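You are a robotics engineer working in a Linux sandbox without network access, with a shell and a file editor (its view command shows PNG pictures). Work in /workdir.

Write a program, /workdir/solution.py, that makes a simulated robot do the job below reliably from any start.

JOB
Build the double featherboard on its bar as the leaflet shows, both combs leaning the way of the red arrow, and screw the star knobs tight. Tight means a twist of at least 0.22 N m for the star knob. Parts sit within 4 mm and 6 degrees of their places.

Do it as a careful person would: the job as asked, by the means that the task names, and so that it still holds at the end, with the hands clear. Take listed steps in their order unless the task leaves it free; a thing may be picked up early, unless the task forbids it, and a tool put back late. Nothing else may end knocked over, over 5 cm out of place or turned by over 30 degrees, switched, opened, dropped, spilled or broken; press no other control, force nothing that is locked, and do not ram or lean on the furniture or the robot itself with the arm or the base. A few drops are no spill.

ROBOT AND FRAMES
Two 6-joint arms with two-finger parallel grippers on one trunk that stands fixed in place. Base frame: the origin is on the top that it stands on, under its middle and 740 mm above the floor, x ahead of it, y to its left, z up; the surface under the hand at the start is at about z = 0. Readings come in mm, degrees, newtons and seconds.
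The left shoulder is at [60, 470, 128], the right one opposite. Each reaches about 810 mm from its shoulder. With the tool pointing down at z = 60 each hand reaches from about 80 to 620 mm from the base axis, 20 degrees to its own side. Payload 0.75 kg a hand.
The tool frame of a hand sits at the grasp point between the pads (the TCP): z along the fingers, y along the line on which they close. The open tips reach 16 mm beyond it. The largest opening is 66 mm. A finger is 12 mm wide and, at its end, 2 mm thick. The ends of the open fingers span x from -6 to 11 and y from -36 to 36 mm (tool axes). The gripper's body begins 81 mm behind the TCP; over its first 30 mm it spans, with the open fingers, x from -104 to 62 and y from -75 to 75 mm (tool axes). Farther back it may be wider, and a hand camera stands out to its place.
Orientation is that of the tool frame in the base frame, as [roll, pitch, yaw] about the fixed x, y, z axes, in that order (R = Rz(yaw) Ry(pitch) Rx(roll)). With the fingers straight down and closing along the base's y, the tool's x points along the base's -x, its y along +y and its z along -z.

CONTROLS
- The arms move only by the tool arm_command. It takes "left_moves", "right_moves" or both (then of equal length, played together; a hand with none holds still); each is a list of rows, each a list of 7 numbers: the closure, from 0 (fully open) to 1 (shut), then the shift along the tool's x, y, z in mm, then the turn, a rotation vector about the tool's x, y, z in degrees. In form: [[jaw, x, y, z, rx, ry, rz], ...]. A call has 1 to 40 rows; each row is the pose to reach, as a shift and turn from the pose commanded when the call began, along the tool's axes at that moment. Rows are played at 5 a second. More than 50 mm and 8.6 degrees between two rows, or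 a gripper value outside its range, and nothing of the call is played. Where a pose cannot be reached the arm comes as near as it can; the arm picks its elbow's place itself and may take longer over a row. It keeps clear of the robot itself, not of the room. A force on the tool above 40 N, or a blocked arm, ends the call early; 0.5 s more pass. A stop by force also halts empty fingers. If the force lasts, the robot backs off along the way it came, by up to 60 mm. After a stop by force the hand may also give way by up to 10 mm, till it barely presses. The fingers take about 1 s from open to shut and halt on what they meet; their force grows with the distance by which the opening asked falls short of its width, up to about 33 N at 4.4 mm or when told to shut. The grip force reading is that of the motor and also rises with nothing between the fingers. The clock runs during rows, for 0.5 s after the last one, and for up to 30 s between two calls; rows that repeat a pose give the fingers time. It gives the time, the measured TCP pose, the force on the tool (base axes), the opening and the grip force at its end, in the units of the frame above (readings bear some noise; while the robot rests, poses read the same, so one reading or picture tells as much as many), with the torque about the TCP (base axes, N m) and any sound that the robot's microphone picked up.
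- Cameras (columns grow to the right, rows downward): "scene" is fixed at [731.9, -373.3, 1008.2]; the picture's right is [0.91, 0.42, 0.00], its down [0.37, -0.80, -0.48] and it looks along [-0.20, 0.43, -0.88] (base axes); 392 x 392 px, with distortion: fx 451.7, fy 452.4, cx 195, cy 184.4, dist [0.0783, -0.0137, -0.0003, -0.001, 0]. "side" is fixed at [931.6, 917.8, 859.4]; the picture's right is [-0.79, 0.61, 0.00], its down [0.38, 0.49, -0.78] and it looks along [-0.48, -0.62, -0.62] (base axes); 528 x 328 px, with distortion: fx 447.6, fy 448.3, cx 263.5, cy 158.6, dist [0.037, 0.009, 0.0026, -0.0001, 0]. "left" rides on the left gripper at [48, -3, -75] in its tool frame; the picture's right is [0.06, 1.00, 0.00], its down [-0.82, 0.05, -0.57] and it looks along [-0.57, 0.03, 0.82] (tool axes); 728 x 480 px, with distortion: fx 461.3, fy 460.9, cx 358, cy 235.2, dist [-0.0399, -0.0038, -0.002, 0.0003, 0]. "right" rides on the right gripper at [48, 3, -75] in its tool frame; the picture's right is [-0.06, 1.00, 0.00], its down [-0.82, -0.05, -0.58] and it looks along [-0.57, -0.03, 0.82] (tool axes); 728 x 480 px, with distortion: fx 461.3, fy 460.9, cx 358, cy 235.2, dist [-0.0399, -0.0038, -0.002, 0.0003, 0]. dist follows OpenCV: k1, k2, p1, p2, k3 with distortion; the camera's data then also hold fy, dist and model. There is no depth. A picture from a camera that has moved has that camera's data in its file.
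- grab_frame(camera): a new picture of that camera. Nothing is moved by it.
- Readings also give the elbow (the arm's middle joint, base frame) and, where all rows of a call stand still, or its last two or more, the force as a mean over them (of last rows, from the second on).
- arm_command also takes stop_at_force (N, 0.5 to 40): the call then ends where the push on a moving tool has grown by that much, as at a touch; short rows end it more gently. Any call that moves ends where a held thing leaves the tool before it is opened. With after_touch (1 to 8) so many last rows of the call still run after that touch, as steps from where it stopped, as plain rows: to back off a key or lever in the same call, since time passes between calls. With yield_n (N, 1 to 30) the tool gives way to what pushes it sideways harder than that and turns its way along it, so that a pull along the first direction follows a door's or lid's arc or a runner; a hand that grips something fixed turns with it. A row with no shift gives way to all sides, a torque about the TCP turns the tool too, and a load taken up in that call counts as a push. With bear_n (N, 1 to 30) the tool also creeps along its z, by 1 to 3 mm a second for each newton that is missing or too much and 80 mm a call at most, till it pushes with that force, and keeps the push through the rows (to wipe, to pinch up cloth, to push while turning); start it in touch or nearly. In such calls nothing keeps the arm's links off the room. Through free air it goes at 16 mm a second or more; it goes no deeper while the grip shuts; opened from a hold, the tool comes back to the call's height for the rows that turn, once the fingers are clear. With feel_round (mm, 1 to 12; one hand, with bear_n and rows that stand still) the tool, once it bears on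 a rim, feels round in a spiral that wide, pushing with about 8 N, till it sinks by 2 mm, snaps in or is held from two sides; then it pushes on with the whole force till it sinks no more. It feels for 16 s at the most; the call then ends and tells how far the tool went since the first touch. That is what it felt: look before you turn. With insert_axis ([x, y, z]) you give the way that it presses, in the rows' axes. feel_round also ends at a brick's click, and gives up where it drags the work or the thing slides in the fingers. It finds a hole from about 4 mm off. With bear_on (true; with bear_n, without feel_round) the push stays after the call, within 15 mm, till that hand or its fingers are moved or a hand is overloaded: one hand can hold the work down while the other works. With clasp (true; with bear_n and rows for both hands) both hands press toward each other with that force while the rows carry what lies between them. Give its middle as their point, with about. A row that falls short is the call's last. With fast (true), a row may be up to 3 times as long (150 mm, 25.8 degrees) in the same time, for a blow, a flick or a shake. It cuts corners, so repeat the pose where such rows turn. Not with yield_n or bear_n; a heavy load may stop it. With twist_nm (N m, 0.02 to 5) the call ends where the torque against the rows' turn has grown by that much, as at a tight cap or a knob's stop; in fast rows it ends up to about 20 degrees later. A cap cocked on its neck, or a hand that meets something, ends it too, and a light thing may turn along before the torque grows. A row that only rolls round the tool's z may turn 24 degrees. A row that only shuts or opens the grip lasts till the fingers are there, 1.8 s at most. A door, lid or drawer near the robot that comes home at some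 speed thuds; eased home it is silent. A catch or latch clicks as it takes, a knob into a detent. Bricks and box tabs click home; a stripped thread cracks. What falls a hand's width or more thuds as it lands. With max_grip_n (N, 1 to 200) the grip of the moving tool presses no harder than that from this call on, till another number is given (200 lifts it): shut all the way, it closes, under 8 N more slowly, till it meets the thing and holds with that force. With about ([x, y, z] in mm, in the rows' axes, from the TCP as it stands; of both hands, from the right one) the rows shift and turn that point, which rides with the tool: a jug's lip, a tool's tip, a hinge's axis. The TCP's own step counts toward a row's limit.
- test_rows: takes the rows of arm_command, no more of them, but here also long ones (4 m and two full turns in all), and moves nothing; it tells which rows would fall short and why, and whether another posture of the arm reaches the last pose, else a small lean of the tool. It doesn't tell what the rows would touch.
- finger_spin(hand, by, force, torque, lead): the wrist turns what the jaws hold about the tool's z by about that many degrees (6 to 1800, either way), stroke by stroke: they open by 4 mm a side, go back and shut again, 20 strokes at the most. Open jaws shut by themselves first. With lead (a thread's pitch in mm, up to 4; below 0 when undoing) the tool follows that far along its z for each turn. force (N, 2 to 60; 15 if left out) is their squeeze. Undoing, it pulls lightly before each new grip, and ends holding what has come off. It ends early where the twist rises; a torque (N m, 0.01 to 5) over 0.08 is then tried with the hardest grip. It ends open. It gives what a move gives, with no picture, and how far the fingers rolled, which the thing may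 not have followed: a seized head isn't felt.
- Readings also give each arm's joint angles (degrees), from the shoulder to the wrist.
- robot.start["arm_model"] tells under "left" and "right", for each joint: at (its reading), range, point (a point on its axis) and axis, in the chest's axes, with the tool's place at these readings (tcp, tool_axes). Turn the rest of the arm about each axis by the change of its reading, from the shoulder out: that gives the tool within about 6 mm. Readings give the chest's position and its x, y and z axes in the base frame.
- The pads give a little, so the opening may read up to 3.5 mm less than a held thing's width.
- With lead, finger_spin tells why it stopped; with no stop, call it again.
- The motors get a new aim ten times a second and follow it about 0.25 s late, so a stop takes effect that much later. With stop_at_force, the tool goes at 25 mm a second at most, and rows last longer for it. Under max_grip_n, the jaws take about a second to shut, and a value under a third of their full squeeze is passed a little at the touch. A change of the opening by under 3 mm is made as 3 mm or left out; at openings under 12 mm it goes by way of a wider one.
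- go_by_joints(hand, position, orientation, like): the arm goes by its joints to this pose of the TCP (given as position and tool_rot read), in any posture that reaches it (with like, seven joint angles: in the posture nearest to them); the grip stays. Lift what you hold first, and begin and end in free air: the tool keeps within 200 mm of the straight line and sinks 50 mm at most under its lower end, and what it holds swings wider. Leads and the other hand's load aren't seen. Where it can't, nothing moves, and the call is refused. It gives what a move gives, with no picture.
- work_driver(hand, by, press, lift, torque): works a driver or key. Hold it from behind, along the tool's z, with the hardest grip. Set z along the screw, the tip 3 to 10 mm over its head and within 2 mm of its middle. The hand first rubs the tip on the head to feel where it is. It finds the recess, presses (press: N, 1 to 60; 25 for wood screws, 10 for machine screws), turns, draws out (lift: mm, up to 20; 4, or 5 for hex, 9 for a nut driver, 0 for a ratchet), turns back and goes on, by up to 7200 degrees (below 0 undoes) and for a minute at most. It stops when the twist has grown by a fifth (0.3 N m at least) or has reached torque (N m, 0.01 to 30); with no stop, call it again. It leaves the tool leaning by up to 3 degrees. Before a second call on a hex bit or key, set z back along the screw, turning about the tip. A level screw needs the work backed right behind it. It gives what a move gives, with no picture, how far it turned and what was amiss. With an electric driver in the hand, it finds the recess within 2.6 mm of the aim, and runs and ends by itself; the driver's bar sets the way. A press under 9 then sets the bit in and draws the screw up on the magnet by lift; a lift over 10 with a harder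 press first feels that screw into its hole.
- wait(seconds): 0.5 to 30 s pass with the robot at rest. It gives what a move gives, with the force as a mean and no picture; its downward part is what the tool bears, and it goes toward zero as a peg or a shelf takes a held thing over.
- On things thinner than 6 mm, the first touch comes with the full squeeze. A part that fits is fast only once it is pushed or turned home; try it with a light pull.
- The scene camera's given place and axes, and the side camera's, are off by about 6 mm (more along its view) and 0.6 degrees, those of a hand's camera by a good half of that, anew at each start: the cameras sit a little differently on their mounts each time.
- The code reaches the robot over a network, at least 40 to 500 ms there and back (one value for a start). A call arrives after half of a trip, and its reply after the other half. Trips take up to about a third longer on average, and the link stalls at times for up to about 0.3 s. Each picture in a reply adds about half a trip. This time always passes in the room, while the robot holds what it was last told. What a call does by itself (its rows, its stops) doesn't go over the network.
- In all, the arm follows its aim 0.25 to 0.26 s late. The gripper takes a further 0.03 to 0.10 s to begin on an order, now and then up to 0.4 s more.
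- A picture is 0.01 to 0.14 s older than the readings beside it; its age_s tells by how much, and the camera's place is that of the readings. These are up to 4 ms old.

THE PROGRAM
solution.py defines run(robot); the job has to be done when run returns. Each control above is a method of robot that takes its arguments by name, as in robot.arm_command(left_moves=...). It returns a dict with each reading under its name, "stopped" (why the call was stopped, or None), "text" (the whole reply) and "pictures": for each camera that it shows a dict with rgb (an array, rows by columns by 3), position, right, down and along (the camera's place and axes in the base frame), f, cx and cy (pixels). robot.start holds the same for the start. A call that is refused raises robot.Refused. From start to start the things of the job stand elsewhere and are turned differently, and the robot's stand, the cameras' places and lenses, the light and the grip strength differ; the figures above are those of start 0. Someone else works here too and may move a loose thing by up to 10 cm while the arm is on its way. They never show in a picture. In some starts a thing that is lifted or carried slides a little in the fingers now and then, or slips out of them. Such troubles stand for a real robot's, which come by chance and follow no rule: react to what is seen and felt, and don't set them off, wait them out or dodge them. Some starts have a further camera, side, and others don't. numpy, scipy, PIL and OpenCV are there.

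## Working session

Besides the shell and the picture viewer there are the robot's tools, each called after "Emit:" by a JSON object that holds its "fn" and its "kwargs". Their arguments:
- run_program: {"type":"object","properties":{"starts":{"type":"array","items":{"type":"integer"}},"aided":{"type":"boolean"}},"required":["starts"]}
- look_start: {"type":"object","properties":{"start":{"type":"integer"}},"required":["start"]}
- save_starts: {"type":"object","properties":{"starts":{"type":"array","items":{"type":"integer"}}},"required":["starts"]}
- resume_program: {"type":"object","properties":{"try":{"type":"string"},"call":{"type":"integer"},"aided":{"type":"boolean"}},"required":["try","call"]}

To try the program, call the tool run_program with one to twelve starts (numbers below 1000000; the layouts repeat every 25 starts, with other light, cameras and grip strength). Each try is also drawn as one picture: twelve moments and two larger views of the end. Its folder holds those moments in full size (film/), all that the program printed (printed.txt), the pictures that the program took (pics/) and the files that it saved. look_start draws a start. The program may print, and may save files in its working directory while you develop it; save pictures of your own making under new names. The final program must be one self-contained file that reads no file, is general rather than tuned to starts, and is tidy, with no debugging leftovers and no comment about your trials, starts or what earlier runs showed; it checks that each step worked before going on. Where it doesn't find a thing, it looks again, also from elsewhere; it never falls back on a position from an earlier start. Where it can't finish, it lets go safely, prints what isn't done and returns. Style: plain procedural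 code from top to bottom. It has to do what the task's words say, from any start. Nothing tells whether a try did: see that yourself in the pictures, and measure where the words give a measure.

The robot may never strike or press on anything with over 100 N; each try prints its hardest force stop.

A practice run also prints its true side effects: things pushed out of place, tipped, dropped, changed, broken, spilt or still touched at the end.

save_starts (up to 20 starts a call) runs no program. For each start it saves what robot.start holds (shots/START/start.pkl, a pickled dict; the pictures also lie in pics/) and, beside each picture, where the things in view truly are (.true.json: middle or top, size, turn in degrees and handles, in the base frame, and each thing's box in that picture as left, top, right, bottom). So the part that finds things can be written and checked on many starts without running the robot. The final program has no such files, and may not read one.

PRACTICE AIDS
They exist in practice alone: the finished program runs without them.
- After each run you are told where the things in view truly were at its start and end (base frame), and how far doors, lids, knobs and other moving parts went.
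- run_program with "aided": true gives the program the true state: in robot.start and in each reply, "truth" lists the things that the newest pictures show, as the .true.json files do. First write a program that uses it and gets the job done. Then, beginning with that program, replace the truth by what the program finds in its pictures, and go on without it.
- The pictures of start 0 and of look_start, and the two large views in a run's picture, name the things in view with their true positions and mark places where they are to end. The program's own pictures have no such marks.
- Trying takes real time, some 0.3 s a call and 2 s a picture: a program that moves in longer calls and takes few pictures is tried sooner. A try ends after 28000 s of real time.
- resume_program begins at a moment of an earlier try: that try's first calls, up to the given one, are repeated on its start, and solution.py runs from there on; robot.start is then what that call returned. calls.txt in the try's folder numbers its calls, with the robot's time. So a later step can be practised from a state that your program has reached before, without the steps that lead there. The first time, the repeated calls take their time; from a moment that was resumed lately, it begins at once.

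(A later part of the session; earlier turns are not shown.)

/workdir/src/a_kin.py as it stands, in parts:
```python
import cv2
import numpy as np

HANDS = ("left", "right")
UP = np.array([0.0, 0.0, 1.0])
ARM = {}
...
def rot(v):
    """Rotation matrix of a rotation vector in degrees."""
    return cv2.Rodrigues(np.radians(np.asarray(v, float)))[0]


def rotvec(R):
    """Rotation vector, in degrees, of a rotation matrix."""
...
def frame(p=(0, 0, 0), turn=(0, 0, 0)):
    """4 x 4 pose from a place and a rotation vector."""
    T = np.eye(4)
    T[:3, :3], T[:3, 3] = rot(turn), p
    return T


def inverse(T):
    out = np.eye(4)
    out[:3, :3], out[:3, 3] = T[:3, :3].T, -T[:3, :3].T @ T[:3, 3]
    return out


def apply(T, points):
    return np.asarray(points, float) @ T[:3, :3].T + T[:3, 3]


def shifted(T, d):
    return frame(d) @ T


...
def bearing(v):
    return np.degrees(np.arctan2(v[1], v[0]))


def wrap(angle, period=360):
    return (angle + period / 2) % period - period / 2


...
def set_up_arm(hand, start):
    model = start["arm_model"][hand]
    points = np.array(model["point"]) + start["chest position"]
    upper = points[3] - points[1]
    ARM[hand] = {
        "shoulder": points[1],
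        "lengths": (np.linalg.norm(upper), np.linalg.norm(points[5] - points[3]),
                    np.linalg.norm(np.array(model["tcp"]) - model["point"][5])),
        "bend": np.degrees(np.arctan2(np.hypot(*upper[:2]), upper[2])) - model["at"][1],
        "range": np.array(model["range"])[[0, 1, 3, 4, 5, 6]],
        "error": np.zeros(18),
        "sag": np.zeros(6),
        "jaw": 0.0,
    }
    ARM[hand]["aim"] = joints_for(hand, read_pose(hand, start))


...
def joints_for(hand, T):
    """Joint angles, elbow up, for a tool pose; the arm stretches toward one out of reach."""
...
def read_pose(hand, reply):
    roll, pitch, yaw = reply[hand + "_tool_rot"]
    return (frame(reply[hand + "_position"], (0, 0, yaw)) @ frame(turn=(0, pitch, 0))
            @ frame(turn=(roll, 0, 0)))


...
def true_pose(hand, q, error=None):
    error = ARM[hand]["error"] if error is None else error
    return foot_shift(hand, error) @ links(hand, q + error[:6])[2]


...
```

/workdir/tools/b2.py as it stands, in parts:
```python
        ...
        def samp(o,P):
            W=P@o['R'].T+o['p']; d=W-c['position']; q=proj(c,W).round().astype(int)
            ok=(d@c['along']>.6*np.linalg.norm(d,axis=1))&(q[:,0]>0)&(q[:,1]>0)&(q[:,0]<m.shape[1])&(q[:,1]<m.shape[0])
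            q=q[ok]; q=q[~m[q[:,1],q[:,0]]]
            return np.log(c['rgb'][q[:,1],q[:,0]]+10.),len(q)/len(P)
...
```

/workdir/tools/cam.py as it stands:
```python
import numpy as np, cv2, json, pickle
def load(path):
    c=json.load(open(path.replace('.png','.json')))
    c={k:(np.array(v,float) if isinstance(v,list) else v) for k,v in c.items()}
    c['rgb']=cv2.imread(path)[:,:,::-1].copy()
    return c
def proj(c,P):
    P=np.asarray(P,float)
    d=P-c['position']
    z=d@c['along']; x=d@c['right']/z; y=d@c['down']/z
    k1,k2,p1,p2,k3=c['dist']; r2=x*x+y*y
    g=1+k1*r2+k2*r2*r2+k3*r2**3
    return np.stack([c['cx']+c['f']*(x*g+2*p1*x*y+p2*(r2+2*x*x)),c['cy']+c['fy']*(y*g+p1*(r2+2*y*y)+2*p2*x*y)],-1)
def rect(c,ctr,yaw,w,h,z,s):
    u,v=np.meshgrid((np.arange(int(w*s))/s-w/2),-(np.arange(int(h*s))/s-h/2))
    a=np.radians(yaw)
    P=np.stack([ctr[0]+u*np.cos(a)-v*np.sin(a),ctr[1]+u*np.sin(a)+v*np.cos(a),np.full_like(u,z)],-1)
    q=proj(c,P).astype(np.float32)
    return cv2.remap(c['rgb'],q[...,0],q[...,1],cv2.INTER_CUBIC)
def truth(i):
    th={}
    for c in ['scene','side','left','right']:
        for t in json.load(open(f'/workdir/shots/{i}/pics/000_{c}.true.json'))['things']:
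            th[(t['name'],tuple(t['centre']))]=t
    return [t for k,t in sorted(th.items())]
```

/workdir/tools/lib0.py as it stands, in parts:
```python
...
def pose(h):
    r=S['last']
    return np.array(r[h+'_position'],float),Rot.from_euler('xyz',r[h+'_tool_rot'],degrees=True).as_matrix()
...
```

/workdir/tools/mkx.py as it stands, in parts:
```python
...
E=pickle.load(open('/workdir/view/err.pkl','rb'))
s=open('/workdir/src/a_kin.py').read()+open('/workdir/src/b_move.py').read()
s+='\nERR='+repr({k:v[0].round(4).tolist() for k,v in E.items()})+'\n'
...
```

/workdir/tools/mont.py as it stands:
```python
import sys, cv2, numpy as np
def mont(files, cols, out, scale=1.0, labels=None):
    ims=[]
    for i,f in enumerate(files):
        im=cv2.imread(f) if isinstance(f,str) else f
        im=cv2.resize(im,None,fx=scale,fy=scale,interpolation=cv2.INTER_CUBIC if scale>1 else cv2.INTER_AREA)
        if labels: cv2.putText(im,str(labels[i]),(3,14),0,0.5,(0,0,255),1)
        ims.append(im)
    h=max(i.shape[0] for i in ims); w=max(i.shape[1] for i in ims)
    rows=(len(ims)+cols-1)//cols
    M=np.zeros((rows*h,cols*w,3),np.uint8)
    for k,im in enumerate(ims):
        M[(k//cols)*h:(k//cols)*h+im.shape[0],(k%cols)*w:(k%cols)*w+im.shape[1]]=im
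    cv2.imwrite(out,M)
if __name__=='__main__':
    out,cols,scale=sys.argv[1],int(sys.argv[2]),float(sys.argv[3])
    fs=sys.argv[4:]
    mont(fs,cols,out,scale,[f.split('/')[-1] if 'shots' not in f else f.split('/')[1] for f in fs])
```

View /workdir/view/m.png

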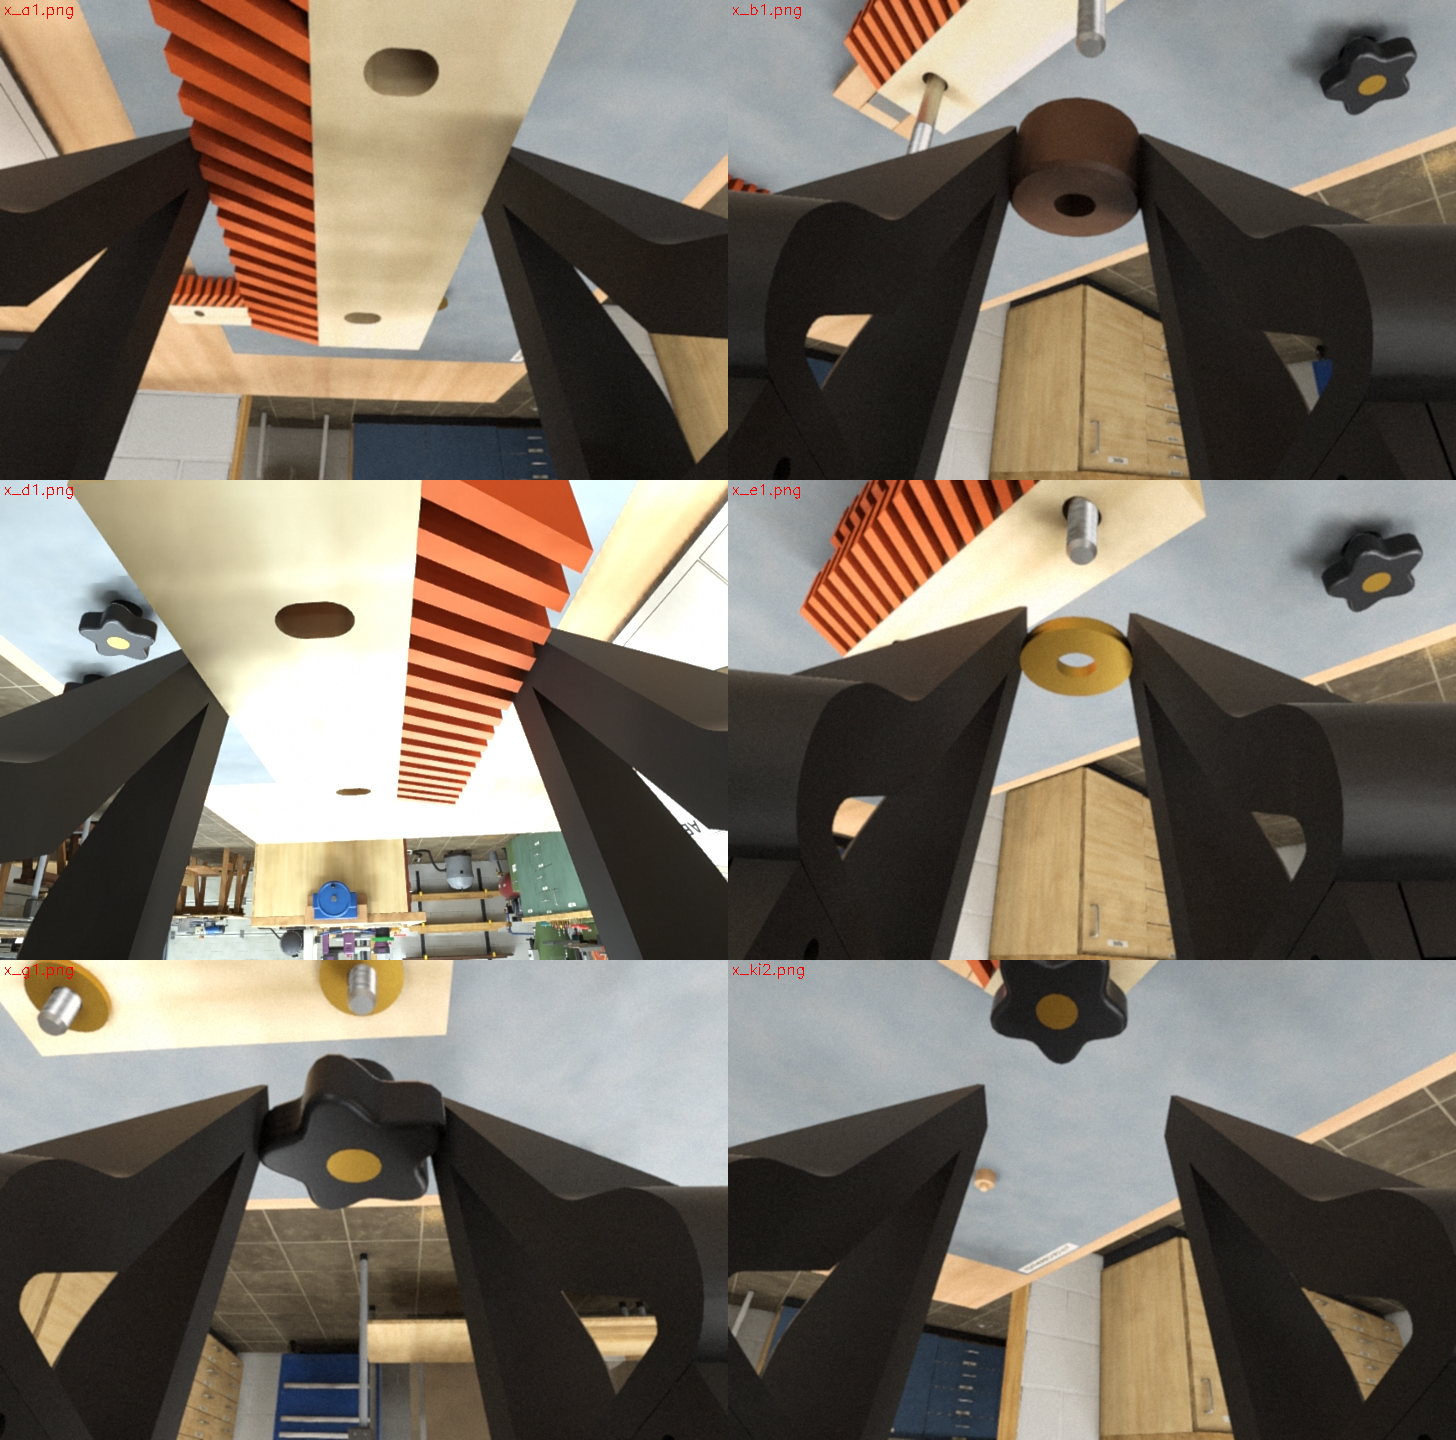

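```bash
cd /workdir; cat > src/c_see.py <<'E'


# ---------------------------------------------------------------- shapes
# A thing's frame lies in the middle of its foot, z up. The bar's x follows the red arrow,
# a comb's teeth stand on its +y side and lean along +x, and a knob has a lobe along +y.

def circle(r, z, at=(0, 0), n=24):
    a = (np.arange(n) + 0.5) * 2 * np.pi / n
    return np.c_[at[0] + r * np.cos(a), at[1] + r * np.sin(a), np.full(n, z)]


def star_radius(points):
    return 16.4 + 3.6 * np.cos(5 * np.arctan2(points[..., 0], points[..., 1]))


def star(z, inset=0.0):
    unit = circle(1, 0, n=60)
    return unit * (star_radius(unit) - inset)[:, None] + [0, 0, z]


def box(x0, x1, y0, y1, z):
    return np.array([[x0, y0, z], [x1, y0, z], [x1, y1, z], [x0, y1, z]], float)


def prism(top, foot):
    return np.vstack([top, top * [1, 1, 0] + [0, 0, foot]])


STUD, STUD_TOP, SLOT_Y = 45, 80, -6.8
ARROW = np.array([[75.3, -2.5, 9.6], [87.3, -2.5, 9.6], [87.3, -6.9, 9.6], [96.8, 0, 9.6],
                  [87.3, 6.9, 9.6], [87.3, 2.5, 9.6], [75.3, 2.5, 9.6]])
TEETH = np.array([[-70, 7.3, 18], [58, 7.3, 18], [70, 29, 18], [-58, 29, 18]])
LOBES = [prism(np.roll(star(22), -9 - 12 * k, 0)[:12], 10) for k in range(5)]

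# Convex pieces of each kind with their colours; the first one gives the main colour.
SOLIDS = {
    "mat": [("mat", prism(box(-430, 430, -170, 170, 0), -1))],
    "leaflet": [("paper", np.vstack([box(-210, 210, 94, 96, 265), box(-210, 210, -96, -94, 0)]))],
    "bar": [("wood", prism(box(-110.4, 110.4, -24, 24, 8.1), 0)), (None, prism(box(-100, 100, -9.5, 9.5, 9.5), 8)),
            ("red", prism(ARROW[[0, 2, 3, 4, 6]] * [1, 0.7, 1], 9.5))]
    + [(None, prism(circle(4, STUD_TOP, (x, 0), 8), 9)) for x in (-STUD, STUD)],
    "comb": [("wood", prism(box(-70.2, 70.2, -29, 7.3, 18), 0)), ("red", prism(TEETH, 0))],
    "spacer": [("walnut", prism(circle(14, 18), 0))],
    "washer": [("brass", prism(circle(12, 3), 0))],
    "knob": [("black", prism(circle(13, 22), 10)), ("black", prism(circle(8.7, 10), 0))]
    + [("black", lobe) for lobe in LOBES] + [("brass", prism(circle(5.5, 22.1), 22))],
}


def along(corners, step, closed=True):
    """Points along a polygon, each with its direction."""
    out = []
    for a, b in zip(corners, np.roll(corners, -1, 0) if closed else corners[1:]):
        length = np.linalg.norm(b - a)
        n = max(1, int(length / step))
        out.append(np.c_[a + np.outer((np.arange(n) + 0.5) / n, b - a), np.tile((b - a) / length, (n, 1))])
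    return np.vstack(out)


def rim(loop):
    """The points of a smooth loop, each with its direction."""
    d = np.roll(loop, -1, 0) - np.roll(loop, 1, 0)
    return np.c_[loop, d / np.linalg.norm(d, axis=1)[:, None]]


def facing(edge, eye, side):
    """That part of an edge whose wall faces the eye (side 1) or turns away from it (side -1)."""
    d = eye[:2] - edge[:, :2]
    return edge[side * (edge[:, 4] * d[:, 0] - edge[:, 3] * d[:, 1]) > 0.15 * np.linalg.norm(d, axis=1)]


def flanks(r, z0, z1, eye, at=(0, 0)):
    """The two outlines of an upright cylinder."""
    d = eye[:2] - at
    spread = np.degrees(np.arccos(min(1, r / np.linalg.norm(d))))
    feet = [rot((0, 0, bearing(d) + s * spread))[:, 0] * r + [*at, 0] for s in (-1, 1)]
    return np.vstack([along(np.array([p + z0 * UP, p + z1 * UP]), 3, False) for p in feet])


def contour(kind, eye):
    """The sharp edges that a thing shows to an eye, both in the thing's frame."""
    if kind == "spacer":
        return np.vstack([rim(circle(4.2, 18, n=16)), facing(rim(circle(13.75, 17.75, n=36)), eye, -1),
                          facing(rim(circle(13.75, 0.25, n=36)), eye, 1), flanks(14, 2, 16, eye)])
    if kind == "washer":
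        return np.vstack([facing(rim(circle(12, 3, n=36)), eye, -1), facing(rim(circle(12, 0, n=36)), eye, 1),
                          facing(rim(circle(4.3, 3, n=16)), eye, 1)])
    if kind == "knob":
        walls = np.vstack([facing(rim(star(21.4, 0.5)), eye, -1), facing(rim(star(10.6, 0.5)), eye, 1),
                           facing(rim(circle(8.7, 0)), eye, 1)])
        rays = (eye - walls[:, :3]) / (eye[2] - walls[:, 2:3])
        cuts = np.stack([walls[:, :3] + rays * (z - walls[:, 2:3]) for z in (10.6, 13, 16, 19, 21.4)])
        buried = (np.linalg.norm(cuts[..., :2], axis=2) < star_radius(cuts) - 0.7).any(0)
        return np.vstack([rim(circle(5.55, 22)), walls[~buried]])
    if kind == "comb":
        slots = [circle(4.2, 18, (x, SLOT_Y)) for x in (-STUD, STUD)]
        return np.vstack([along(box(-70.2, 70.2, -29, 7.3, 18), 5)]
                         + [rim(s) + np.outer(np.sign(s[:, 1] - SLOT_Y), [0, 1.45, 0, 0, 0, 0]) for s in slots])
    return np.vstack([facing(along(box(-110.4, 110.4, -24, 24, 8.1), 5), eye, -1), along(ARROW, 3)]
                     + [flanks(r, z0, z1, eye, (x, 0)) for x in (-STUD, STUD)
                        for r, z0, z1 in ((3.8, 14, 48), (4, 52, 76))])


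def finger(side, width):
    """Hull of a finger in the tool frame."""
    rings = [(17, 6.5, 4), (-20, 19, 20), (-45, 28, 32), (-58, 22, 60)]
    return np.vstack([box(-x, x, width / 2 - 0.5, width / 2 + y, z) for z, x, y in rings]) * [1, side, 1]


# ---------------------------------------------------------------- pictures

def camera_pose(shot):
    T = frame(shot["position"])
    u, _, v = np.linalg.svd(np.array([shot["right"], shot["down"], shot["along"]]).T)
    T[:3, :3] = u @ v
    return T


def project(pic, points):
    """Pixels of points given in the camera's frame."""
    x, y = np.moveaxis(points[..., :2] / np.maximum(points[..., 2:], 5), -1, 0)
    k1, k2, p1, p2, k3 = pic["dist"]
    r2 = np.minimum(x * x + y * y, 1.5)
    gain = 1 + r2 * (k1 + r2 * (k2 + r2 * k3))
    a, b = np.clip(x, -1, 1), np.clip(y, -1, 1)
    return np.stack([pic["cx"] + pic["f"] * (x * gain + 2 * p1 * a * b + p2 * (r2 + 2 * a * a)),
                     pic["cy"] + pic["fy"] * (y * gain + 2 * p2 * a * b + p1 * (r2 + 2 * b * b))], -1)


def pixels(pic, points):
    return project(pic, apply(inverse(pic["eye"]), points))


def sample(image, at, outside=0):
    at = np.asarray(at, np.float32).reshape(len(at), -1, 2)
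    return cv2.remap(image, at, None, cv2.INTER_LINEAR, borderValue=(outside,) * 4)


def cover(pic, things):
    """For each pixel the height of the highest of these things, or of the hand, that lies over it."""
    heights = np.full(pic["rgb"].shape[:2], -99, np.float32)
    pieces = [apply(thing["pose"], solid) for thing in things for _, solid in SOLIDS[thing["kind"]]]
    pieces = sorted([(p[:, 2].max(), p) for p in pieces], key=lambda piece: piece[0])
    for top, piece in pieces + [(999, p) for p in pic["fingers"]]:
        hull = cv2.convexHull(np.clip(pixels(pic, piece), -9000, 9000).round().astype(np.int32))
        cv2.fillConvexPoly(heights, hull, float(top))
        cv2.polylines(heights, [hull], True, float(top), 9 if pic["fingers"] else 2)
    return heights


def ramp(value, low, high):
    return np.clip((value - low) / (high - low), 0, 1)


def tell_colours(pic, ground, things):
    """How much each pixel looks like each material, judged against the mat's colour at these points."""
    logs = np.log(cv2.GaussianBlur(pic["rgb"].astype(np.float32), (0, 0), 0.6) + 10)
    at = pixels(pic, ground)
    seen = sample(logs, at)[sample(cover(pic, things), at, 999) < 0]
    grey = np.median(seen, 0) if len(seen) > 20 else np.full(3, np.log(180), np.float32)
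    r, g, b = np.moveaxis(logs - grey, -1, 0)
    light, redder, warmer = (r + g + b) / 3, r - g, g - b
    glare = float(np.log(265) - grey.mean())
    white = ramp(light, min(0.5 * glare, 0.15), min(0.85 * glare, 0.3))
    tint = np.abs(redder) + np.abs(warmer)
    pic["colours"] = {
        "mat": ramp(tint, 0.25, 0.12) * ramp(light, 0.25, 0.15) * ramp(light, -0.5, -0.3),
        "paper": white * ramp(tint, 0.28, 0.16),
        "wood": np.maximum(white, ramp(tint, 0.1, 0.2) * ramp(light, -0.2, -0.05) * ramp(redder, 0.4, 0.3)),
        "red": np.maximum(ramp(redder, 0.3, 0.45), ramp(redder - warmer, 0.15, 0.3)),
        "walnut": ramp(redder, 0.08, 0.16) * ramp(redder, 0.55, 0.4) * ramp(light, 0, -0.12)
        * ramp(warmer - redder, 0.18, 0.05),
        "brass": np.maximum(white, ramp(warmer - redder, 0.08, 0.22)),
        "black": ramp(light, -0.2, -0.45) * ramp(redder, 0.2, 0.12),
    }


# ---------------------------------------------------------------- finding things by colour

def stencil(kind, T, eye, pixel):
    """Which colour a thing at T shows where, as cast from the eye onto the level of its foot."""
    pieces = sorted([(colour, apply(T, solid)) for colour, solid in SOLIDS[kind]], key=lambda p: p[1][:, 2].max())
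    cast = [((eye + (p - eye) * ((eye[2] - T[2, 3]) / np.maximum(eye[2] - p[:, 2:], 5)))[:, :2] - T[:2, 3]) / pixel
            for _, p in pieces]
    corner = np.floor(np.vstack(cast).min(0)) - 6
    labels = np.zeros((np.vstack(cast).max(0) - corner + 7).astype(int)[::-1], np.uint8)
    colours = list(dict.fromkeys(colour for colour, _ in SOLIDS[kind]))
    for lids in (False, True):
        for (colour, p), spots in zip(pieces, cast):
            spots = spots[p[:, 2] > p[:, 2].max() - 0.01] if lids else spots
            hull = cv2.convexHull(((spots - corner) * 16).round().astype(np.int32))
            cv2.fillConvexPoly(labels, hull, colours.index(colour) + 1, shift=4)
    gap = cv2.distanceTransform((labels == 0).astype(np.uint8), cv2.DIST_L2, 3)
    masks = [(colour, labels == k + 1) for k, colour in enumerate(colours) if colour]
    return corner, [("around", (gap > 0) & (gap < 4.5))] + [(c, m) for c, m in masks if m.any()]


def seek(pic, kind, poses, reach, pixel, heights, least=0.5):
    """Best match of a kind, shifted by up to reach from one of the poses: its score and its pose."""
    origin, n = poses[0][:3, 3], np.ceil(np.ones(2) * reach / pixel).astype(int)
    stencils = [stencil(kind, T, pic["eye"][:3, 3], pixel) for T in poses]
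    low = np.min([corner for corner, _ in stencils], 0) - n
    high = np.max([corner + masks[0][1].shape[::-1] for corner, masks in stencils], 0) + n
    x, y = np.meshgrid(np.arange(low[0], high[0]), np.arange(low[1], high[1]))
    at = pixels(pic, origin + np.stack([x, y, 0 * x], -1) * pixel)
    free = (sample(heights, at, 999) < origin[2] + 1).astype(np.float32)
    maps = {colour: sample(pic["colours"][colour], at) * free for colour, _ in stencils[0][1][1:]}
    maps["around"] = free - maps[SOLIDS[kind][0][0]]
    best = 0, poses[0]
    for T, (corner, masks) in zip(poses, stencils):
        (x0, y0), score = (corner - n - low).astype(int), 1
        for k, (colour, mask) in enumerate(masks):
            window = np.s_[y0:y0 + mask.shape[0] + 2 * n[1], x0:x0 + mask.shape[1] + 2 * n[0]]
            weights = mask.astype(np.float32) / mask.sum()
            shown = cv2.matchTemplate(free[window], weights, cv2.TM_CCORR)
            share = cv2.matchTemplate(maps[colour][window], weights, cv2.TM_CCORR)
            share = np.clip(share / np.maximum(shown, least), 0, 1)
            score = score * (share ** 2, share, 0.4 + 0.6 * share)[min(k, 2)]
        _, top, _, spot = cv2.minMaxLoc(cv2.GaussianBlur(score, (0, 0), 0.7))
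        if top > best[0]:
            best = top, shifted(T, [*(spot - n) * pixel, 0])
    return best


def turned(T, angles):
    return [frame(T[:3, 3], (0, 0, a)) @ frame(-T[:3, 3]) @ T for a in angles]
E
cat > tools/pre.py <<'E'
import glob,pickle,time,sys
for _f in sorted(glob.glob('/workdir/src/[a-w]_*.py')): exec(compile(open(_f).read(),_f,'exec'))
np.set_printoptions(precision=2,suppress=True,linewidth=200)
sys.path.insert(0,'/workdir/tools')
from mont import mont
DATA=['024_start3']+[f'025_start{i}' for i in range(4,14)]
KIND={'featherboard':'comb','board':'mat'}
def truths(ts):
    out=[]
    for t in ts:
        k=t['name'].split()[-1]; k=KIND.get(k,k)
        out.append(dict(kind=k,pose=frame([*t['centre'][:2],9 if k=='mat' else t['foot_top_z'][0]],(0,0,t['yaw']-(90 if k=='knob' else 0)))))
    return out
def draw(pic,things,s=1,col=(0,255,0),im=None):
    if im is None: im=cv2.resize(pic['rgb'][:,:,::-1],None,fx=s,fy=s,interpolation=cv2.INTER_CUBIC)
    for p in [apply(t['pose'],so) for t in things for c,so in SOLIDS[t['kind']]]+list(pic['fingers']):
        cv2.polylines(im,[cv2.convexHull(np.clip((pixels(pic,p)+.5)*s,-9000,9000).round().astype(np.int32))],True,col,1)
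    return im
E
cat > tools/c1.py <<'E'
exec(open('/workdir/tools/pre.py').read())
ims=[]
for d,k in (('025_start6',2),('025_start9',13),('025_start9',0),('025_start12',0)):
    out,O=pickle.load(open(f'view/al_{d}.pkl','rb')); log,t,te,st=pickle.load(open(f'runs/{d}/log.pkl','rb'))
    h,c,m=out[k]; pic=dict(c,eye=camera_pose(c),fingers=[])
    if h in HANDS:
        tool=pic['eye']@inverse(inverse(log[k][1])@camera_pose(log[k][2])); pic['fingers']=[apply(tool,finger(s,66)) for s in(-1,1)]
    ims.append(draw(pic,truths(st['truth']),1 if h in HANDS else 1.5))
mont(ims,2,'view/m.png')
E
python3 tools/c1.py
```

```text
(no output)
```

View /workdir/view/m.png

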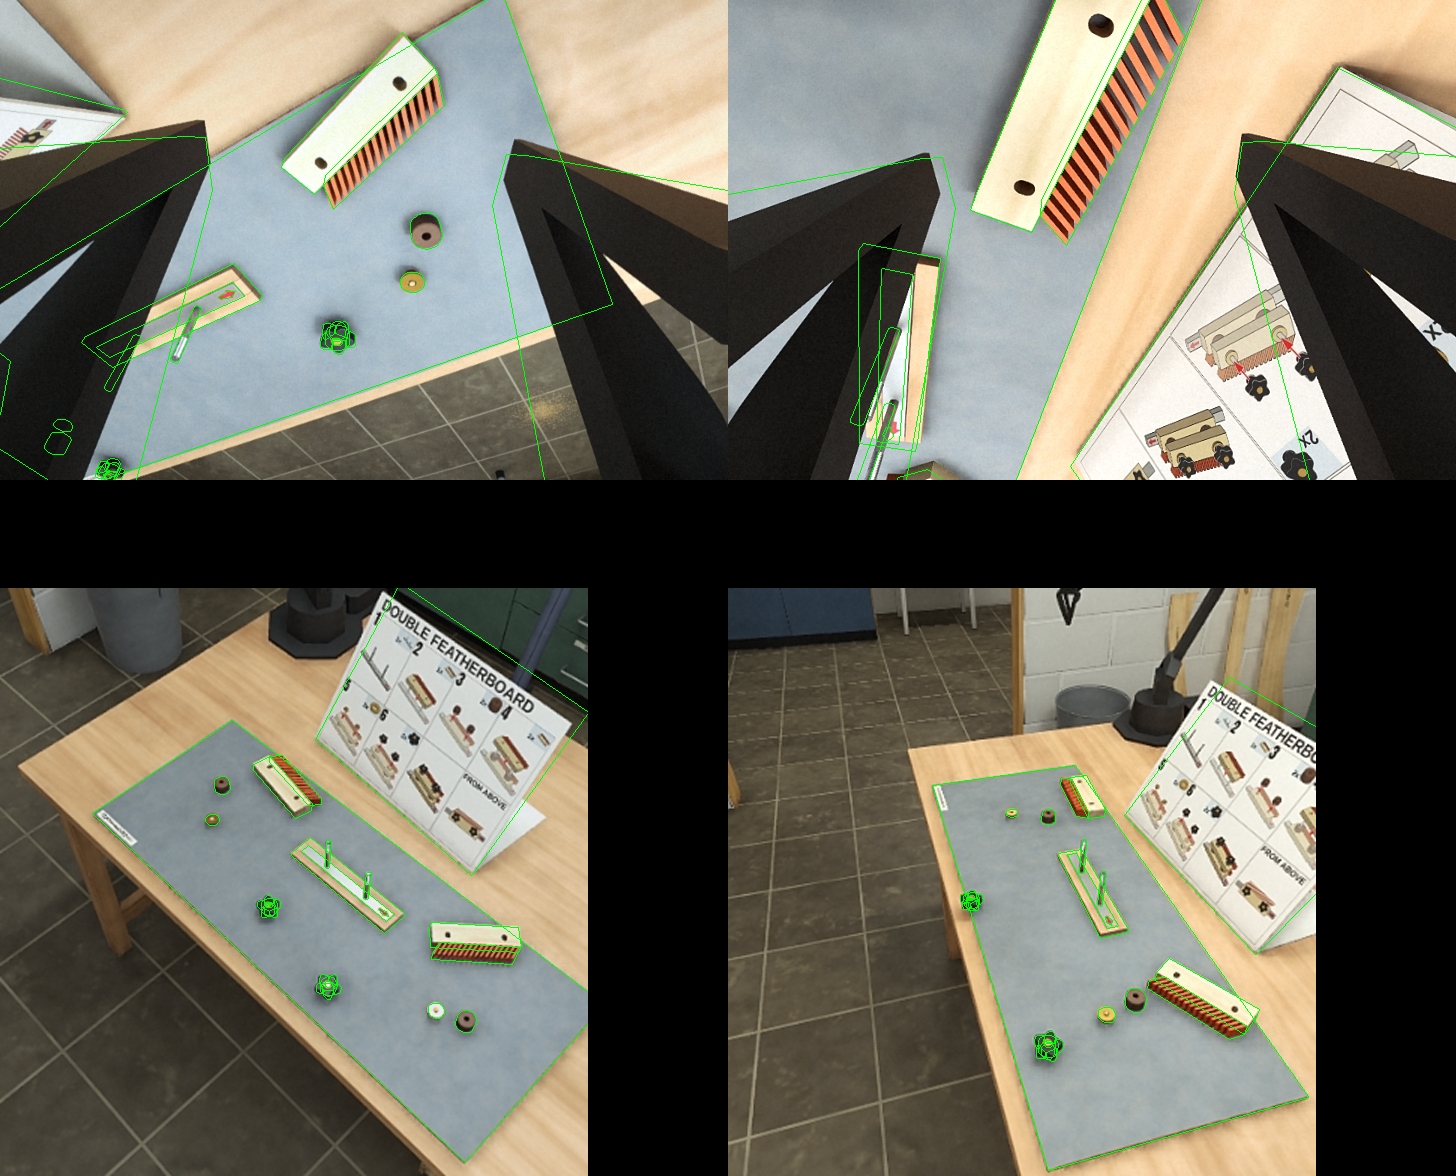

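```bash
cd /workdir; cat > tools/c2.py <<'E'
exec(open('/workdir/tools/pre.py').read())
from fit0 import edges
res=[]
for d in DATA:
    out,O=pickle.load(open(f'view/al_{d}.pkl','rb')); log,t,te,st=pickle.load(open(f'runs/{d}/log.pkl','rb'))
    for h,c,m in out[:2]:
        if h in HANDS or c['inl']<.9: continue
        pic=dict(c,eye=camera_pose(c),fingers=[]); L=[t for t in truths(st['truth']) if t['kind']=='leaflet'][0]['pose']
        g=cv2.GaussianBlur(c['rgb'].min(2).astype(np.float32),(0,0),.7); sc=[]
        ys=np.arange(0,100,2)
        for y in ys:
            P=np.array([[x,y,265] for x in range(-200,201,10)])
            sc.append(np.mean(sample(g,pixels(pic,apply(L,P+[0,-2,-4])))-sample(g,pixels(pic,apply(L,P+[0,2,4])))))
        res.append((ys[np.argmax(sc)],int(max(sc))))
print(res)
E
python3 tools/c2.py | sed 's/np.int64//g'
```

```text
[((58), 173), ((56), 163), ((60), 150), ((58), 173), ((56), 206), ((58), 156), ((56), 132), ((56), 160), ((58), 104), ((58), 162), ((56), 174), ((58), 192), ((56), 164), ((58), 133), ((58), 177), ((58), 95), ((54), 133), ((58), 162)]
```

```bash
cd /workdir; sed -i 's/box(-210, 210, 94, 96, 265)/box(-210, 210, 56, 58, 265)/' src/c_see.py; cat > src/d_fit.py <<'E'


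# ---------------------------------------------------------------- measuring things by their edges

def gap_between(A, B):
    """Shift and turn from pose A to pose B, along the axes of A."""
    D = inverse(A) @ B
    return np.r_[D[:3, 3], rotvec(D[:3, :3])]


def moved_by(T, step):
    return T @ frame(step[:3], step[3:])


def clear_edges(pic, kind, T, heights):
    """The contour points that nothing hides, their pixels and normals, and their share of all."""
    edge = contour(kind, apply(inverse(T), pic["eye"][:3, 3]))
    points = apply(T, edge[:, :3])
    at = pixels(pic, points)
    ahead = pixels(pic, apply(T, edge[:, :3] + 0.1 * edge[:, 3:])) - at
    normals = ahead[:, ::-1] * [-1, 1] / (np.linalg.norm(ahead, axis=1)[:, None] + 1e-9)
    clear = sample(heights, at, 999)[:, 0] < points[:, 2] + 1
    clear &= apply(inverse(pic["eye"]), points)[:, 2] > 20
    return edge[clear, :3], at[clear], normals[clear], clear.mean()


def nearest_edges(pic, at, normals, reach):
    """How far along each normal the likeliest edge lies, and whether there is one."""
    steps = np.arange(-reach - 1, reach + 1.1, 0.5)
    lines = at[:, None] + steps[:, None] * normals[:, None]
    profile = sum(sample(pic["smooth"], lines + k * (normals[:, None, ::-1] * [1, -1])) for k in (-1, 0, 1)) / 3
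    slope, steps = np.linalg.norm(profile[:, 2:] - profile[:, :-2], axis=2), steps[2:-2]
    peaks = (slope[:, 1:-1] >= slope[:, 2:]) & (slope[:, 1:-1] > slope[:, :-2]) & (slope[:, 1:-1] > 4)
    best = np.argmax(peaks * np.minimum(slope[:, 1:-1], 30) * np.exp(-(steps / reach) ** 2), 1)
    rows = np.arange(len(at))
    a, b, c = slope[rows, best], slope[rows, best + 1], slope[rows, best + 2]
    return steps[best] + 0.25 * (a - c) / np.minimum(a - 2 * b + c, -1e-6), peaks[rows, best]


def fit_edges(pic, kind, T, sigma, heights, reaches=(8, 5, 3, 2)):
    """Fit a thing's contour to the picture, from a pose T that is known to within sigma.

    Gives the pose, the picture's own evidence about it (a quadratic cost), and how many
    of the contour's clear points found their edge.
    """
    start, back, prior = T, inverse(pic["eye"]), np.diag(1 / np.square(sigma))
    for reach in reaches:
        points, at, normals, _ = clear_edges(pic, kind, T, heights)
        if len(points) < 12:
            return None
        offsets, found = nearest_edges(pic, at, normals, reach)
        base = project(pic, apply(back @ T, points))
        J = np.stack([np.sum((project(pic, apply(back @ moved_by(T, d), points)) - base) * normals, 1)
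                      for d in np.eye(6) * 0.01], 1) / 0.01
        step = np.zeros(6)
        for scale in reach * np.array([2, 0.7, 0.3, 0.25]):
            weights = found / (1 + ((offsets - J @ step) / scale) ** 2) / 0.5 ** 2
            A = J.T @ (J * weights[:, None])
            step = np.linalg.solve(A + prior, J.T @ (weights * offsets) - prior @ gap_between(start, T))
        T, left = moved_by(T, step), offsets - J @ step
    hits = np.sum(found * np.exp(-(left / 1.2) ** 2))
    return {"pose": T, "A": A, "b": J.T @ (weights * left), "hits": hits, "share": hits / len(points)}
E
cat > src/e_map.py <<'E'


# ---------------------------------------------------------------- the map
# The things' places and the arms' errors are estimated together from all sightings.

THINGS = []     # what is on the table now
MARKS = []      # each place at which a thing has rested
VIEWS = []      # each hand picture's joint angles and sightings
DOUBT = {}      # covariance of the two arms' errors and of the marks
ERROR_SIGMA = np.array([1, 0.5, 0.5, 2.5, 2, 2.5, 4, 4, 4, 0.3, 0.3, 0.3, 2.5, 2, 3, 0.25, 0.25, 0.25])
MAT_TOP, PEG_TOP = 9, 19
PIXEL = {"mat": 5, "leaflet": 6, "bar": 2, "comb": 2, "knob": 1.5, "spacer": 1.25, "washer": 1.25}
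YAWS = {"mat": (180, 6), "leaflet": (360, 10), "bar": (360, 4), "comb": (360, 6), "knob": (72, 12),
        "spacer": (1, 1), "washer": (1, 1)}
LIKELY = 0.3


def put(thing, T, sigma):
    """Note that a thing now rests at T, to within sigma."""
    thing["pose"], thing["mark"] = T, len(MARKS)
    MARKS.append({"pose": T, "prior": T, "sigma": np.array(sigma, float)})
    DOUBT["all"] = block_diag(DOUBT["all"], np.diag(np.square(sigma)))


def of_kind(kind):
    return [thing for thing in THINGS if thing["kind"] == kind]


def others(thing):
    return [other for other in THINGS if other is not thing and other["kind"] != "mat"]


def mat_points(step=20):
    x, y = np.meshgrid(np.arange(-420, 421, step), np.arange(-160, 161, step))
    return apply(of_kind("mat")[0]["pose"], np.c_[x.ravel(), y.ravel(), np.zeros(x.size)])


def eye_pose(hand, q, error):
    return true_pose(hand, q, error) @ frame(error[12:15]) @ ARM[hand]["mount"] @ frame(turn=error[15:])


def carried_over(T):
    """Matrix that takes a small shift and turn into the axes of the frame T."""
    R, (x, y, z) = T[:3, :3].T, np.radians(T[:3, 3])
    return np.block([[R, R @ [[0, z, -y], [-z, 0, x], [y, -x, 0]]], [0 * R, R]])


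def sighting_slopes(view, mark):
    """Which unknowns a sighting depends on, and how."""
    T = inverse(view["eye"]) @ MARKS[mark]["pose"]
    columns = np.r_[18 * HANDS.index(view["hand"]) + np.arange(18), 36 + 6 * mark + np.arange(6)]
    return T, columns, np.c_[-carried_over(T) @ view["slopes"], np.eye(6)]


def solve(rounds=2):
    for _ in range(rounds):
        sigma = np.concatenate([ERROR_SIGMA] * 2 + [mark["sigma"] for mark in MARKS])
        off = np.concatenate([ARM[hand]["error"] for hand in HANDS]
                             + [gap_between(mark["prior"], mark["pose"]) for mark in MARKS])
        H, pull = np.diag(sigma ** -2.0), -off / sigma ** 2
        for view in VIEWS:
            view["eye"] = eye_pose(view["hand"], view["q"], ARM[view["hand"]]["error"])
            for seen in view["seen"]:
                T, columns, J = sighting_slopes(view, seen["mark"])
                miss = seen["root"] @ gap_between(seen["pose"], T) - seen["aim"]
                weight = 1 / (1 + miss @ miss / 20) if seen["settled"] else 1
                J, seen["settled"] = seen["root"] @ J, True
                H[np.ix_(columns, columns)] += weight * J.T @ J
                pull[columns] -= weight * J.T @ miss
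        DOUBT["all"] = np.linalg.inv(H)
        step = DOUBT["all"] @ pull
        for k, hand in enumerate(HANDS):
            ARM[hand]["error"] = ARM[hand]["error"] + step[18 * k:18 * k + 18]
        for mark, change in zip(MARKS, step[36:].reshape(-1, 6)):
            mark["pose"] = moved_by(mark["pose"], change)
    for thing in THINGS:
        thing["pose"] = MARKS[thing["mark"]]["pose"]


def expected_doubt(pic, thing):
    """Covariance of a thing's pose as this picture should show it."""
    _, columns, J = sighting_slopes(pic["view"], thing["mark"])
    return J @ DOUBT["all"][np.ix_(columns, columns)] @ J.T


def as_sighting(pic, fit):
    """A fit as a weighted measurement, with the errors that all its edge points share."""
    far = np.linalg.norm(fit["pose"][:3, 3] - pic["eye"][:3, 3])
    ray = apply(inverse(fit["pose"]), pic["eye"][:3, 3])
    shared = block_diag(np.eye(3) * (0.15 + far / 2000) ** 2 + np.outer(ray, ray) * 0.004 ** 2, np.eye(3) * 0.25 ** 2)
    A = fit["A"] + np.eye(6) * 1e-4
    root = np.linalg.cholesky(np.linalg.inv(np.linalg.inv(A) + shared)).T
    return {"pose": inverse(pic["eye"]) @ fit["pose"], "root": root, "aim": root @ np.linalg.solve(A, fit["b"]),
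            "settled": False}


def surprise(pic, thing, seen):
    """Squared Mahalanobis distance of a sighting from what the map expects."""
    miss = seen["root"] @ gap_between(seen["pose"], inverse(pic["eye"]) @ thing["pose"]) - seen["aim"]
    return miss @ np.linalg.solve(np.eye(6) + seen["root"] @ expected_doubt(pic, thing) @ seen["root"].T, miss)


def sight(pic, thing, wide=0):
    """Measure a thing in a hand picture and enter it in the map; tells whether it was seen."""
    kind, T, heights = thing["kind"], thing["pose"], cover(pic, others(thing))
    sigma = np.sqrt(np.diag(expected_doubt(pic, thing)))
    if not wide and clear_edges(pic, kind, T, heights)[3] < (0.35 if kind in ("bar", "comb") else 0.7):
        return False
    period, step = YAWS[kind]
    swing = period / 2 if wide or kind == "knob" else min(period / 2, 3 * sigma[5])
    angles = np.arange(-(swing // (step / 2)), swing // (step / 2) + 1) * step / 2
    score, T = seek(pic, kind, turned(T, angles), wide or 5 + 3 * sigma[:2].max(), PIXEL[kind], heights, 0.35)
    if wide:
        score, T = seek(pic, kind, turned(T, np.array([-1, 0, 1]) * step / 3), 8, PIXEL[kind], heights, 0.35)
    if score < LIKELY:
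        return False
    if kind in ("knob", "spacer", "washer"):
        T = min(turned(T, np.arange(0, 360, period)), key=lambda A: -A[:3, 0] @ thing["pose"][:3, 0])
    fit = fit_edges(pic, kind, T, np.r_[3, 3, np.hypot(sigma[2:5], 0.5), 4], heights)
    if not fit or fit["share"] < 0.55:
        return False
    seen = as_sighting(pic, fit)
    if DEBUG: DEBUG(pic, thing, score, fit, surprise(pic, thing, seen))
    if surprise(pic, thing, seen) > 30:
        if fit["share"] < 0.7:
            return False
        shift = fit["pose"][:3, 3] - thing["pose"][:3, 3]
        turn = bearing(fit["pose"][:3, 0]) - bearing(thing["pose"][:3, 0])
        put(thing, shifted(turned(thing["pose"], [turn])[0], shift * [1, 1, 0]), MARKS[thing["mark"]]["sigma"])
    pic["view"]["seen"].append(dict(seen, mark=thing["mark"]))
    if sigma[2:5].max() > 0.5:
        solve()
        place_eye(pic)
    return True


def place_eye(pic):
    view, arm = pic["view"], ARM[pic["view"]["hand"]]
    tool = true_pose(view["hand"], view["q"])
    pic["eye"] = view["eye"] = eye_pose(view["hand"], view["q"], arm["error"])
    pic["fingers"] = [apply(tool, finger(side, pic["width"], pic["margin"])) for side in (-1, 1)]


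def hand_picture(hand, shot, width):
    arm = ARM[hand]
    q = joints_for(hand, camera_pose(shot) @ inverse(arm["mount"]))
    eye = eye_pose(hand, q, arm["error"])
    slopes = np.stack([gap_between(eye, eye_pose(hand, q, arm["error"] + d)) for d in np.eye(18) * 0.01], 1) / 0.01
    first = 18 * HANDS.index(hand) + 12
    pic = dict(shot, view={"hand": hand, "q": q, "slopes": slopes, "seen": []}, width=width,
               margin=0.7 + 1.5 * np.sqrt(np.diag(DOUBT["all"])[first:first + 3].max()),
               smooth=cv2.GaussianBlur(shot["rgb"].astype(np.float32), (0, 0), 0.7))
    VIEWS.append(pic["view"])
    place_eye(pic)
    tell_colours(pic, mat_points(), others(None))
    return pic


def sight_all(pic):
    """Sight whatever the picture shows well enough, the large things first; gives those seen."""
    seen = []
    for kind in ("comb", "bar", "knob", "spacer", "washer"):
        for thing in sorted(of_kind(kind), key=lambda t: np.linalg.norm(t["pose"][:3, 3] - pic["eye"][:3, 3])):
            near = np.linalg.norm(thing["pose"][:3, 3] - pic["eye"][:3, 3]) < 450
            sure = kind in ("comb", "bar") or expected_doubt(pic, thing)[:2, :2].trace() < 20 ** 2
            if near and sure and sight(pic, thing):
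                seen.append(thing)
    solve()
    place_eye(pic)
    return seen


def search(pic, kind, centre, reach, least=0.5):
    """The best match of a kind near a place, among what the known things leave free."""
    (period, step), heights = YAWS[kind], cover(pic, others(None))
    poses = turned(frame(centre), np.arange(0, period, step))
    score, T = seek(pic, kind, poses, reach, PIXEL[kind] * 1.6, heights, least)
    for fine in (0.5, 0.2):
        poses = turned(T, np.arange(-2, 3) * step * fine if period > 1 else [0])
        score, T = seek(pic, kind, poses, PIXEL[kind] * 10, PIXEL[kind], heights, least)
    return score, T


def take_stock(shot):
    """Add to the map what is missing there and shows in a picture of a fixed camera."""
    pic = dict(shot, eye=camera_pose(shot), fingers=[])
    x, y = np.meshgrid(np.arange(300, 700, 20), np.arange(-400, 401, 20))
    tell_colours(pic, mat_points() if THINGS else np.c_[x.ravel(), y.ravel(), np.full(x.size, MAT_TOP)], [])
    for kind, count in (("mat", 1), ("leaflet", 1), ("bar", 1), ("comb", 2), ("knob", 2), ("spacer", 2), ("washer", 2)):
        for _ in range(count - len(of_kind(kind))):
            if kind in ("mat", "leaflet"):
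                score, T = search(pic, kind, (500, 0, MAT_TOP) if kind == "mat" else (200, 0, 0), 200)
            elif of_kind("mat"):
                area = mat_points()
                centre = [*area.mean(0)[:2], PEG_TOP if kind == "washer" else MAT_TOP]
                score, T = search(pic, kind, centre, np.ptp(area[:, :2], axis=0) / 2 + 15)
            if DEBUG: DEBUG(pic, {"kind": kind, "pose": T}, score, None, 0)
            if score > LIKELY / 2:
                THINGS.append({"kind": kind})
                put(THINGS[-1], T, [10, 10, 0.5, 0.2, 0.2, 20 if kind == "knob" else 4])
DEBUG = None
E
sed -i 's/^import numpy as np$/import numpy as np\nfrom scipy.linalg import block_diag/' src/a_kin.py
python3 - <<'E'
s=open('/workdir/src/c_see.py').read()
s=s.replace('''def finger(side, width):
    """Hull of a finger in the tool frame."""
    rings = [(17, 6.5, 4), (-20, 19, 20), (-45, 28, 32), (-58, 22, 60)]
    return np.vstack([box(-x, x, width / 2 - 0.5, width / 2 + y, z) for z, x, y in rings]) * [1, side, 1]''','''def finger(side, width, margin):
    """Hull of a finger in the tool frame."""
    rings = [(16 + margin, 6, 4), (-45, 27, 32), (-58, 22, 60)]
    return np.vstack([box(-x - margin, x + margin, width / 2 - margin, width / 2 + y + margin, z)
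                      for z, x, y in rings]) * [1, side, 1]''')
s=s.replace('9 if pic["fingers"] else 2','7 if pic["fingers"] else 2')
open('/workdir/src/c_see.py','w').write(s)
s=open('/workdir/src/a_kin.py').read()
s=s.replace('''        "jaw": 0.0,
    }''','''        "push": np.zeros(6),
        "jaw": 0.0,
    }''')
open('/workdir/src/a_kin.py','w').write(s)
E
cat >> tools/pre.py <<'E'
def reset(st):
    for L in (THINGS,MARKS,VIEWS): L.clear()
    DOUBT['all']=np.diag(np.tile(ERROR_SIGMA,2)**2)
    for h in HANDS:
        set_up_arm(h,st); ARM[h]['mount']=inverse(read_pose(h,st))@camera_pose(st['pictures'][h])
PER={'mat':180,'knob':72,'spacer':1e-9,'washer':1e-9}
def versus(t,tr):
    o=min([o for o in tr if o['kind']==t['kind']],key=lambda o:np.linalg.norm(o['pose'][:3,3]-t['pose'][:3,3]))
    return np.r_[(t['pose']-o['pose'])[:3,3],wrap(bearing(t['pose'][:3,0])-bearing(o['pose'][:3,0]),PER.get(t['kind'],360))]
E
cat > tools/c3.py <<'E'
exec(open('/workdir/tools/pre.py').read())
for d in DATA:
    log,t,te,st=pickle.load(open(f'runs/{d}/log.pkl','rb')); tr=truths(st['truth'])
    for h,r,p in log[:2]:
        if h in HANDS: continue
        reset(st); rec=[]; DEBUG=lambda pic,t,s,f,u:rec.append((t['kind'],s,versus(t,tr))); t0=time.time()
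        take_stock(p); m=np.median([r[2][:2] for r in rec[2:]],0)
        print(d[4:],h[:2],'%.1fs'%(time.time()-t0),m.round(),' '.join('%s %.2f(%d,%d)'%(k[:2],s,np.linalg.norm(e[:2]-m),abs(e[3])) for k,s,e in rec))
E
OMP_NUM_THREADS=1 python3 tools/c3.py
```

```text
Traceback (most recent call last):
  File "/workdir/tools/c3.py", line 7, in <module>
    take_stock(p); m=np.median([r[2][:2] for r in rec[2:]],0)
    ~~~~~~~~~~^^^
  File "/workdir/src/e_map.py", line 192, in take_stock
    score, T = search(pic, kind, (500, 0, MAT_TOP) if kind == "mat" else (200, 0, 0), 200)
               ~~~~~~^^^^^^^^^^^^^^^^^^^^^^^^^^^^^^^^^^^^^^^^^^^^^^^^^^^^^^^^^^^^^^^^^^^^^
  File "/workdir/src/e_map.py", line 177, in search
    score, T = seek(pic, kind, poses, reach, PIXEL[kind] * 1.6, heights, least)
               ~~~~^^^^^^^^^^^^^^^^^^^^^^^^^^^^^^^^^^^^^^^^^^^^^^^^^^^^^^^^^^^^
  File "/workdir/src/c_see.py", line 216, in seek
    shown = cv2.matchTemplate(free[window], weights, cv2.TM_CCORR)
cv2.error: OpenCV(4.12.0) /io/opencv/modules/imgproc/src/templmatch.cpp:1168: error: (-215:Assertion failed) (depth == CV_8U || depth == CV_32F) && type == _templ.type() && _img.dims() <= 2 in function 'matchTemplate'
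```

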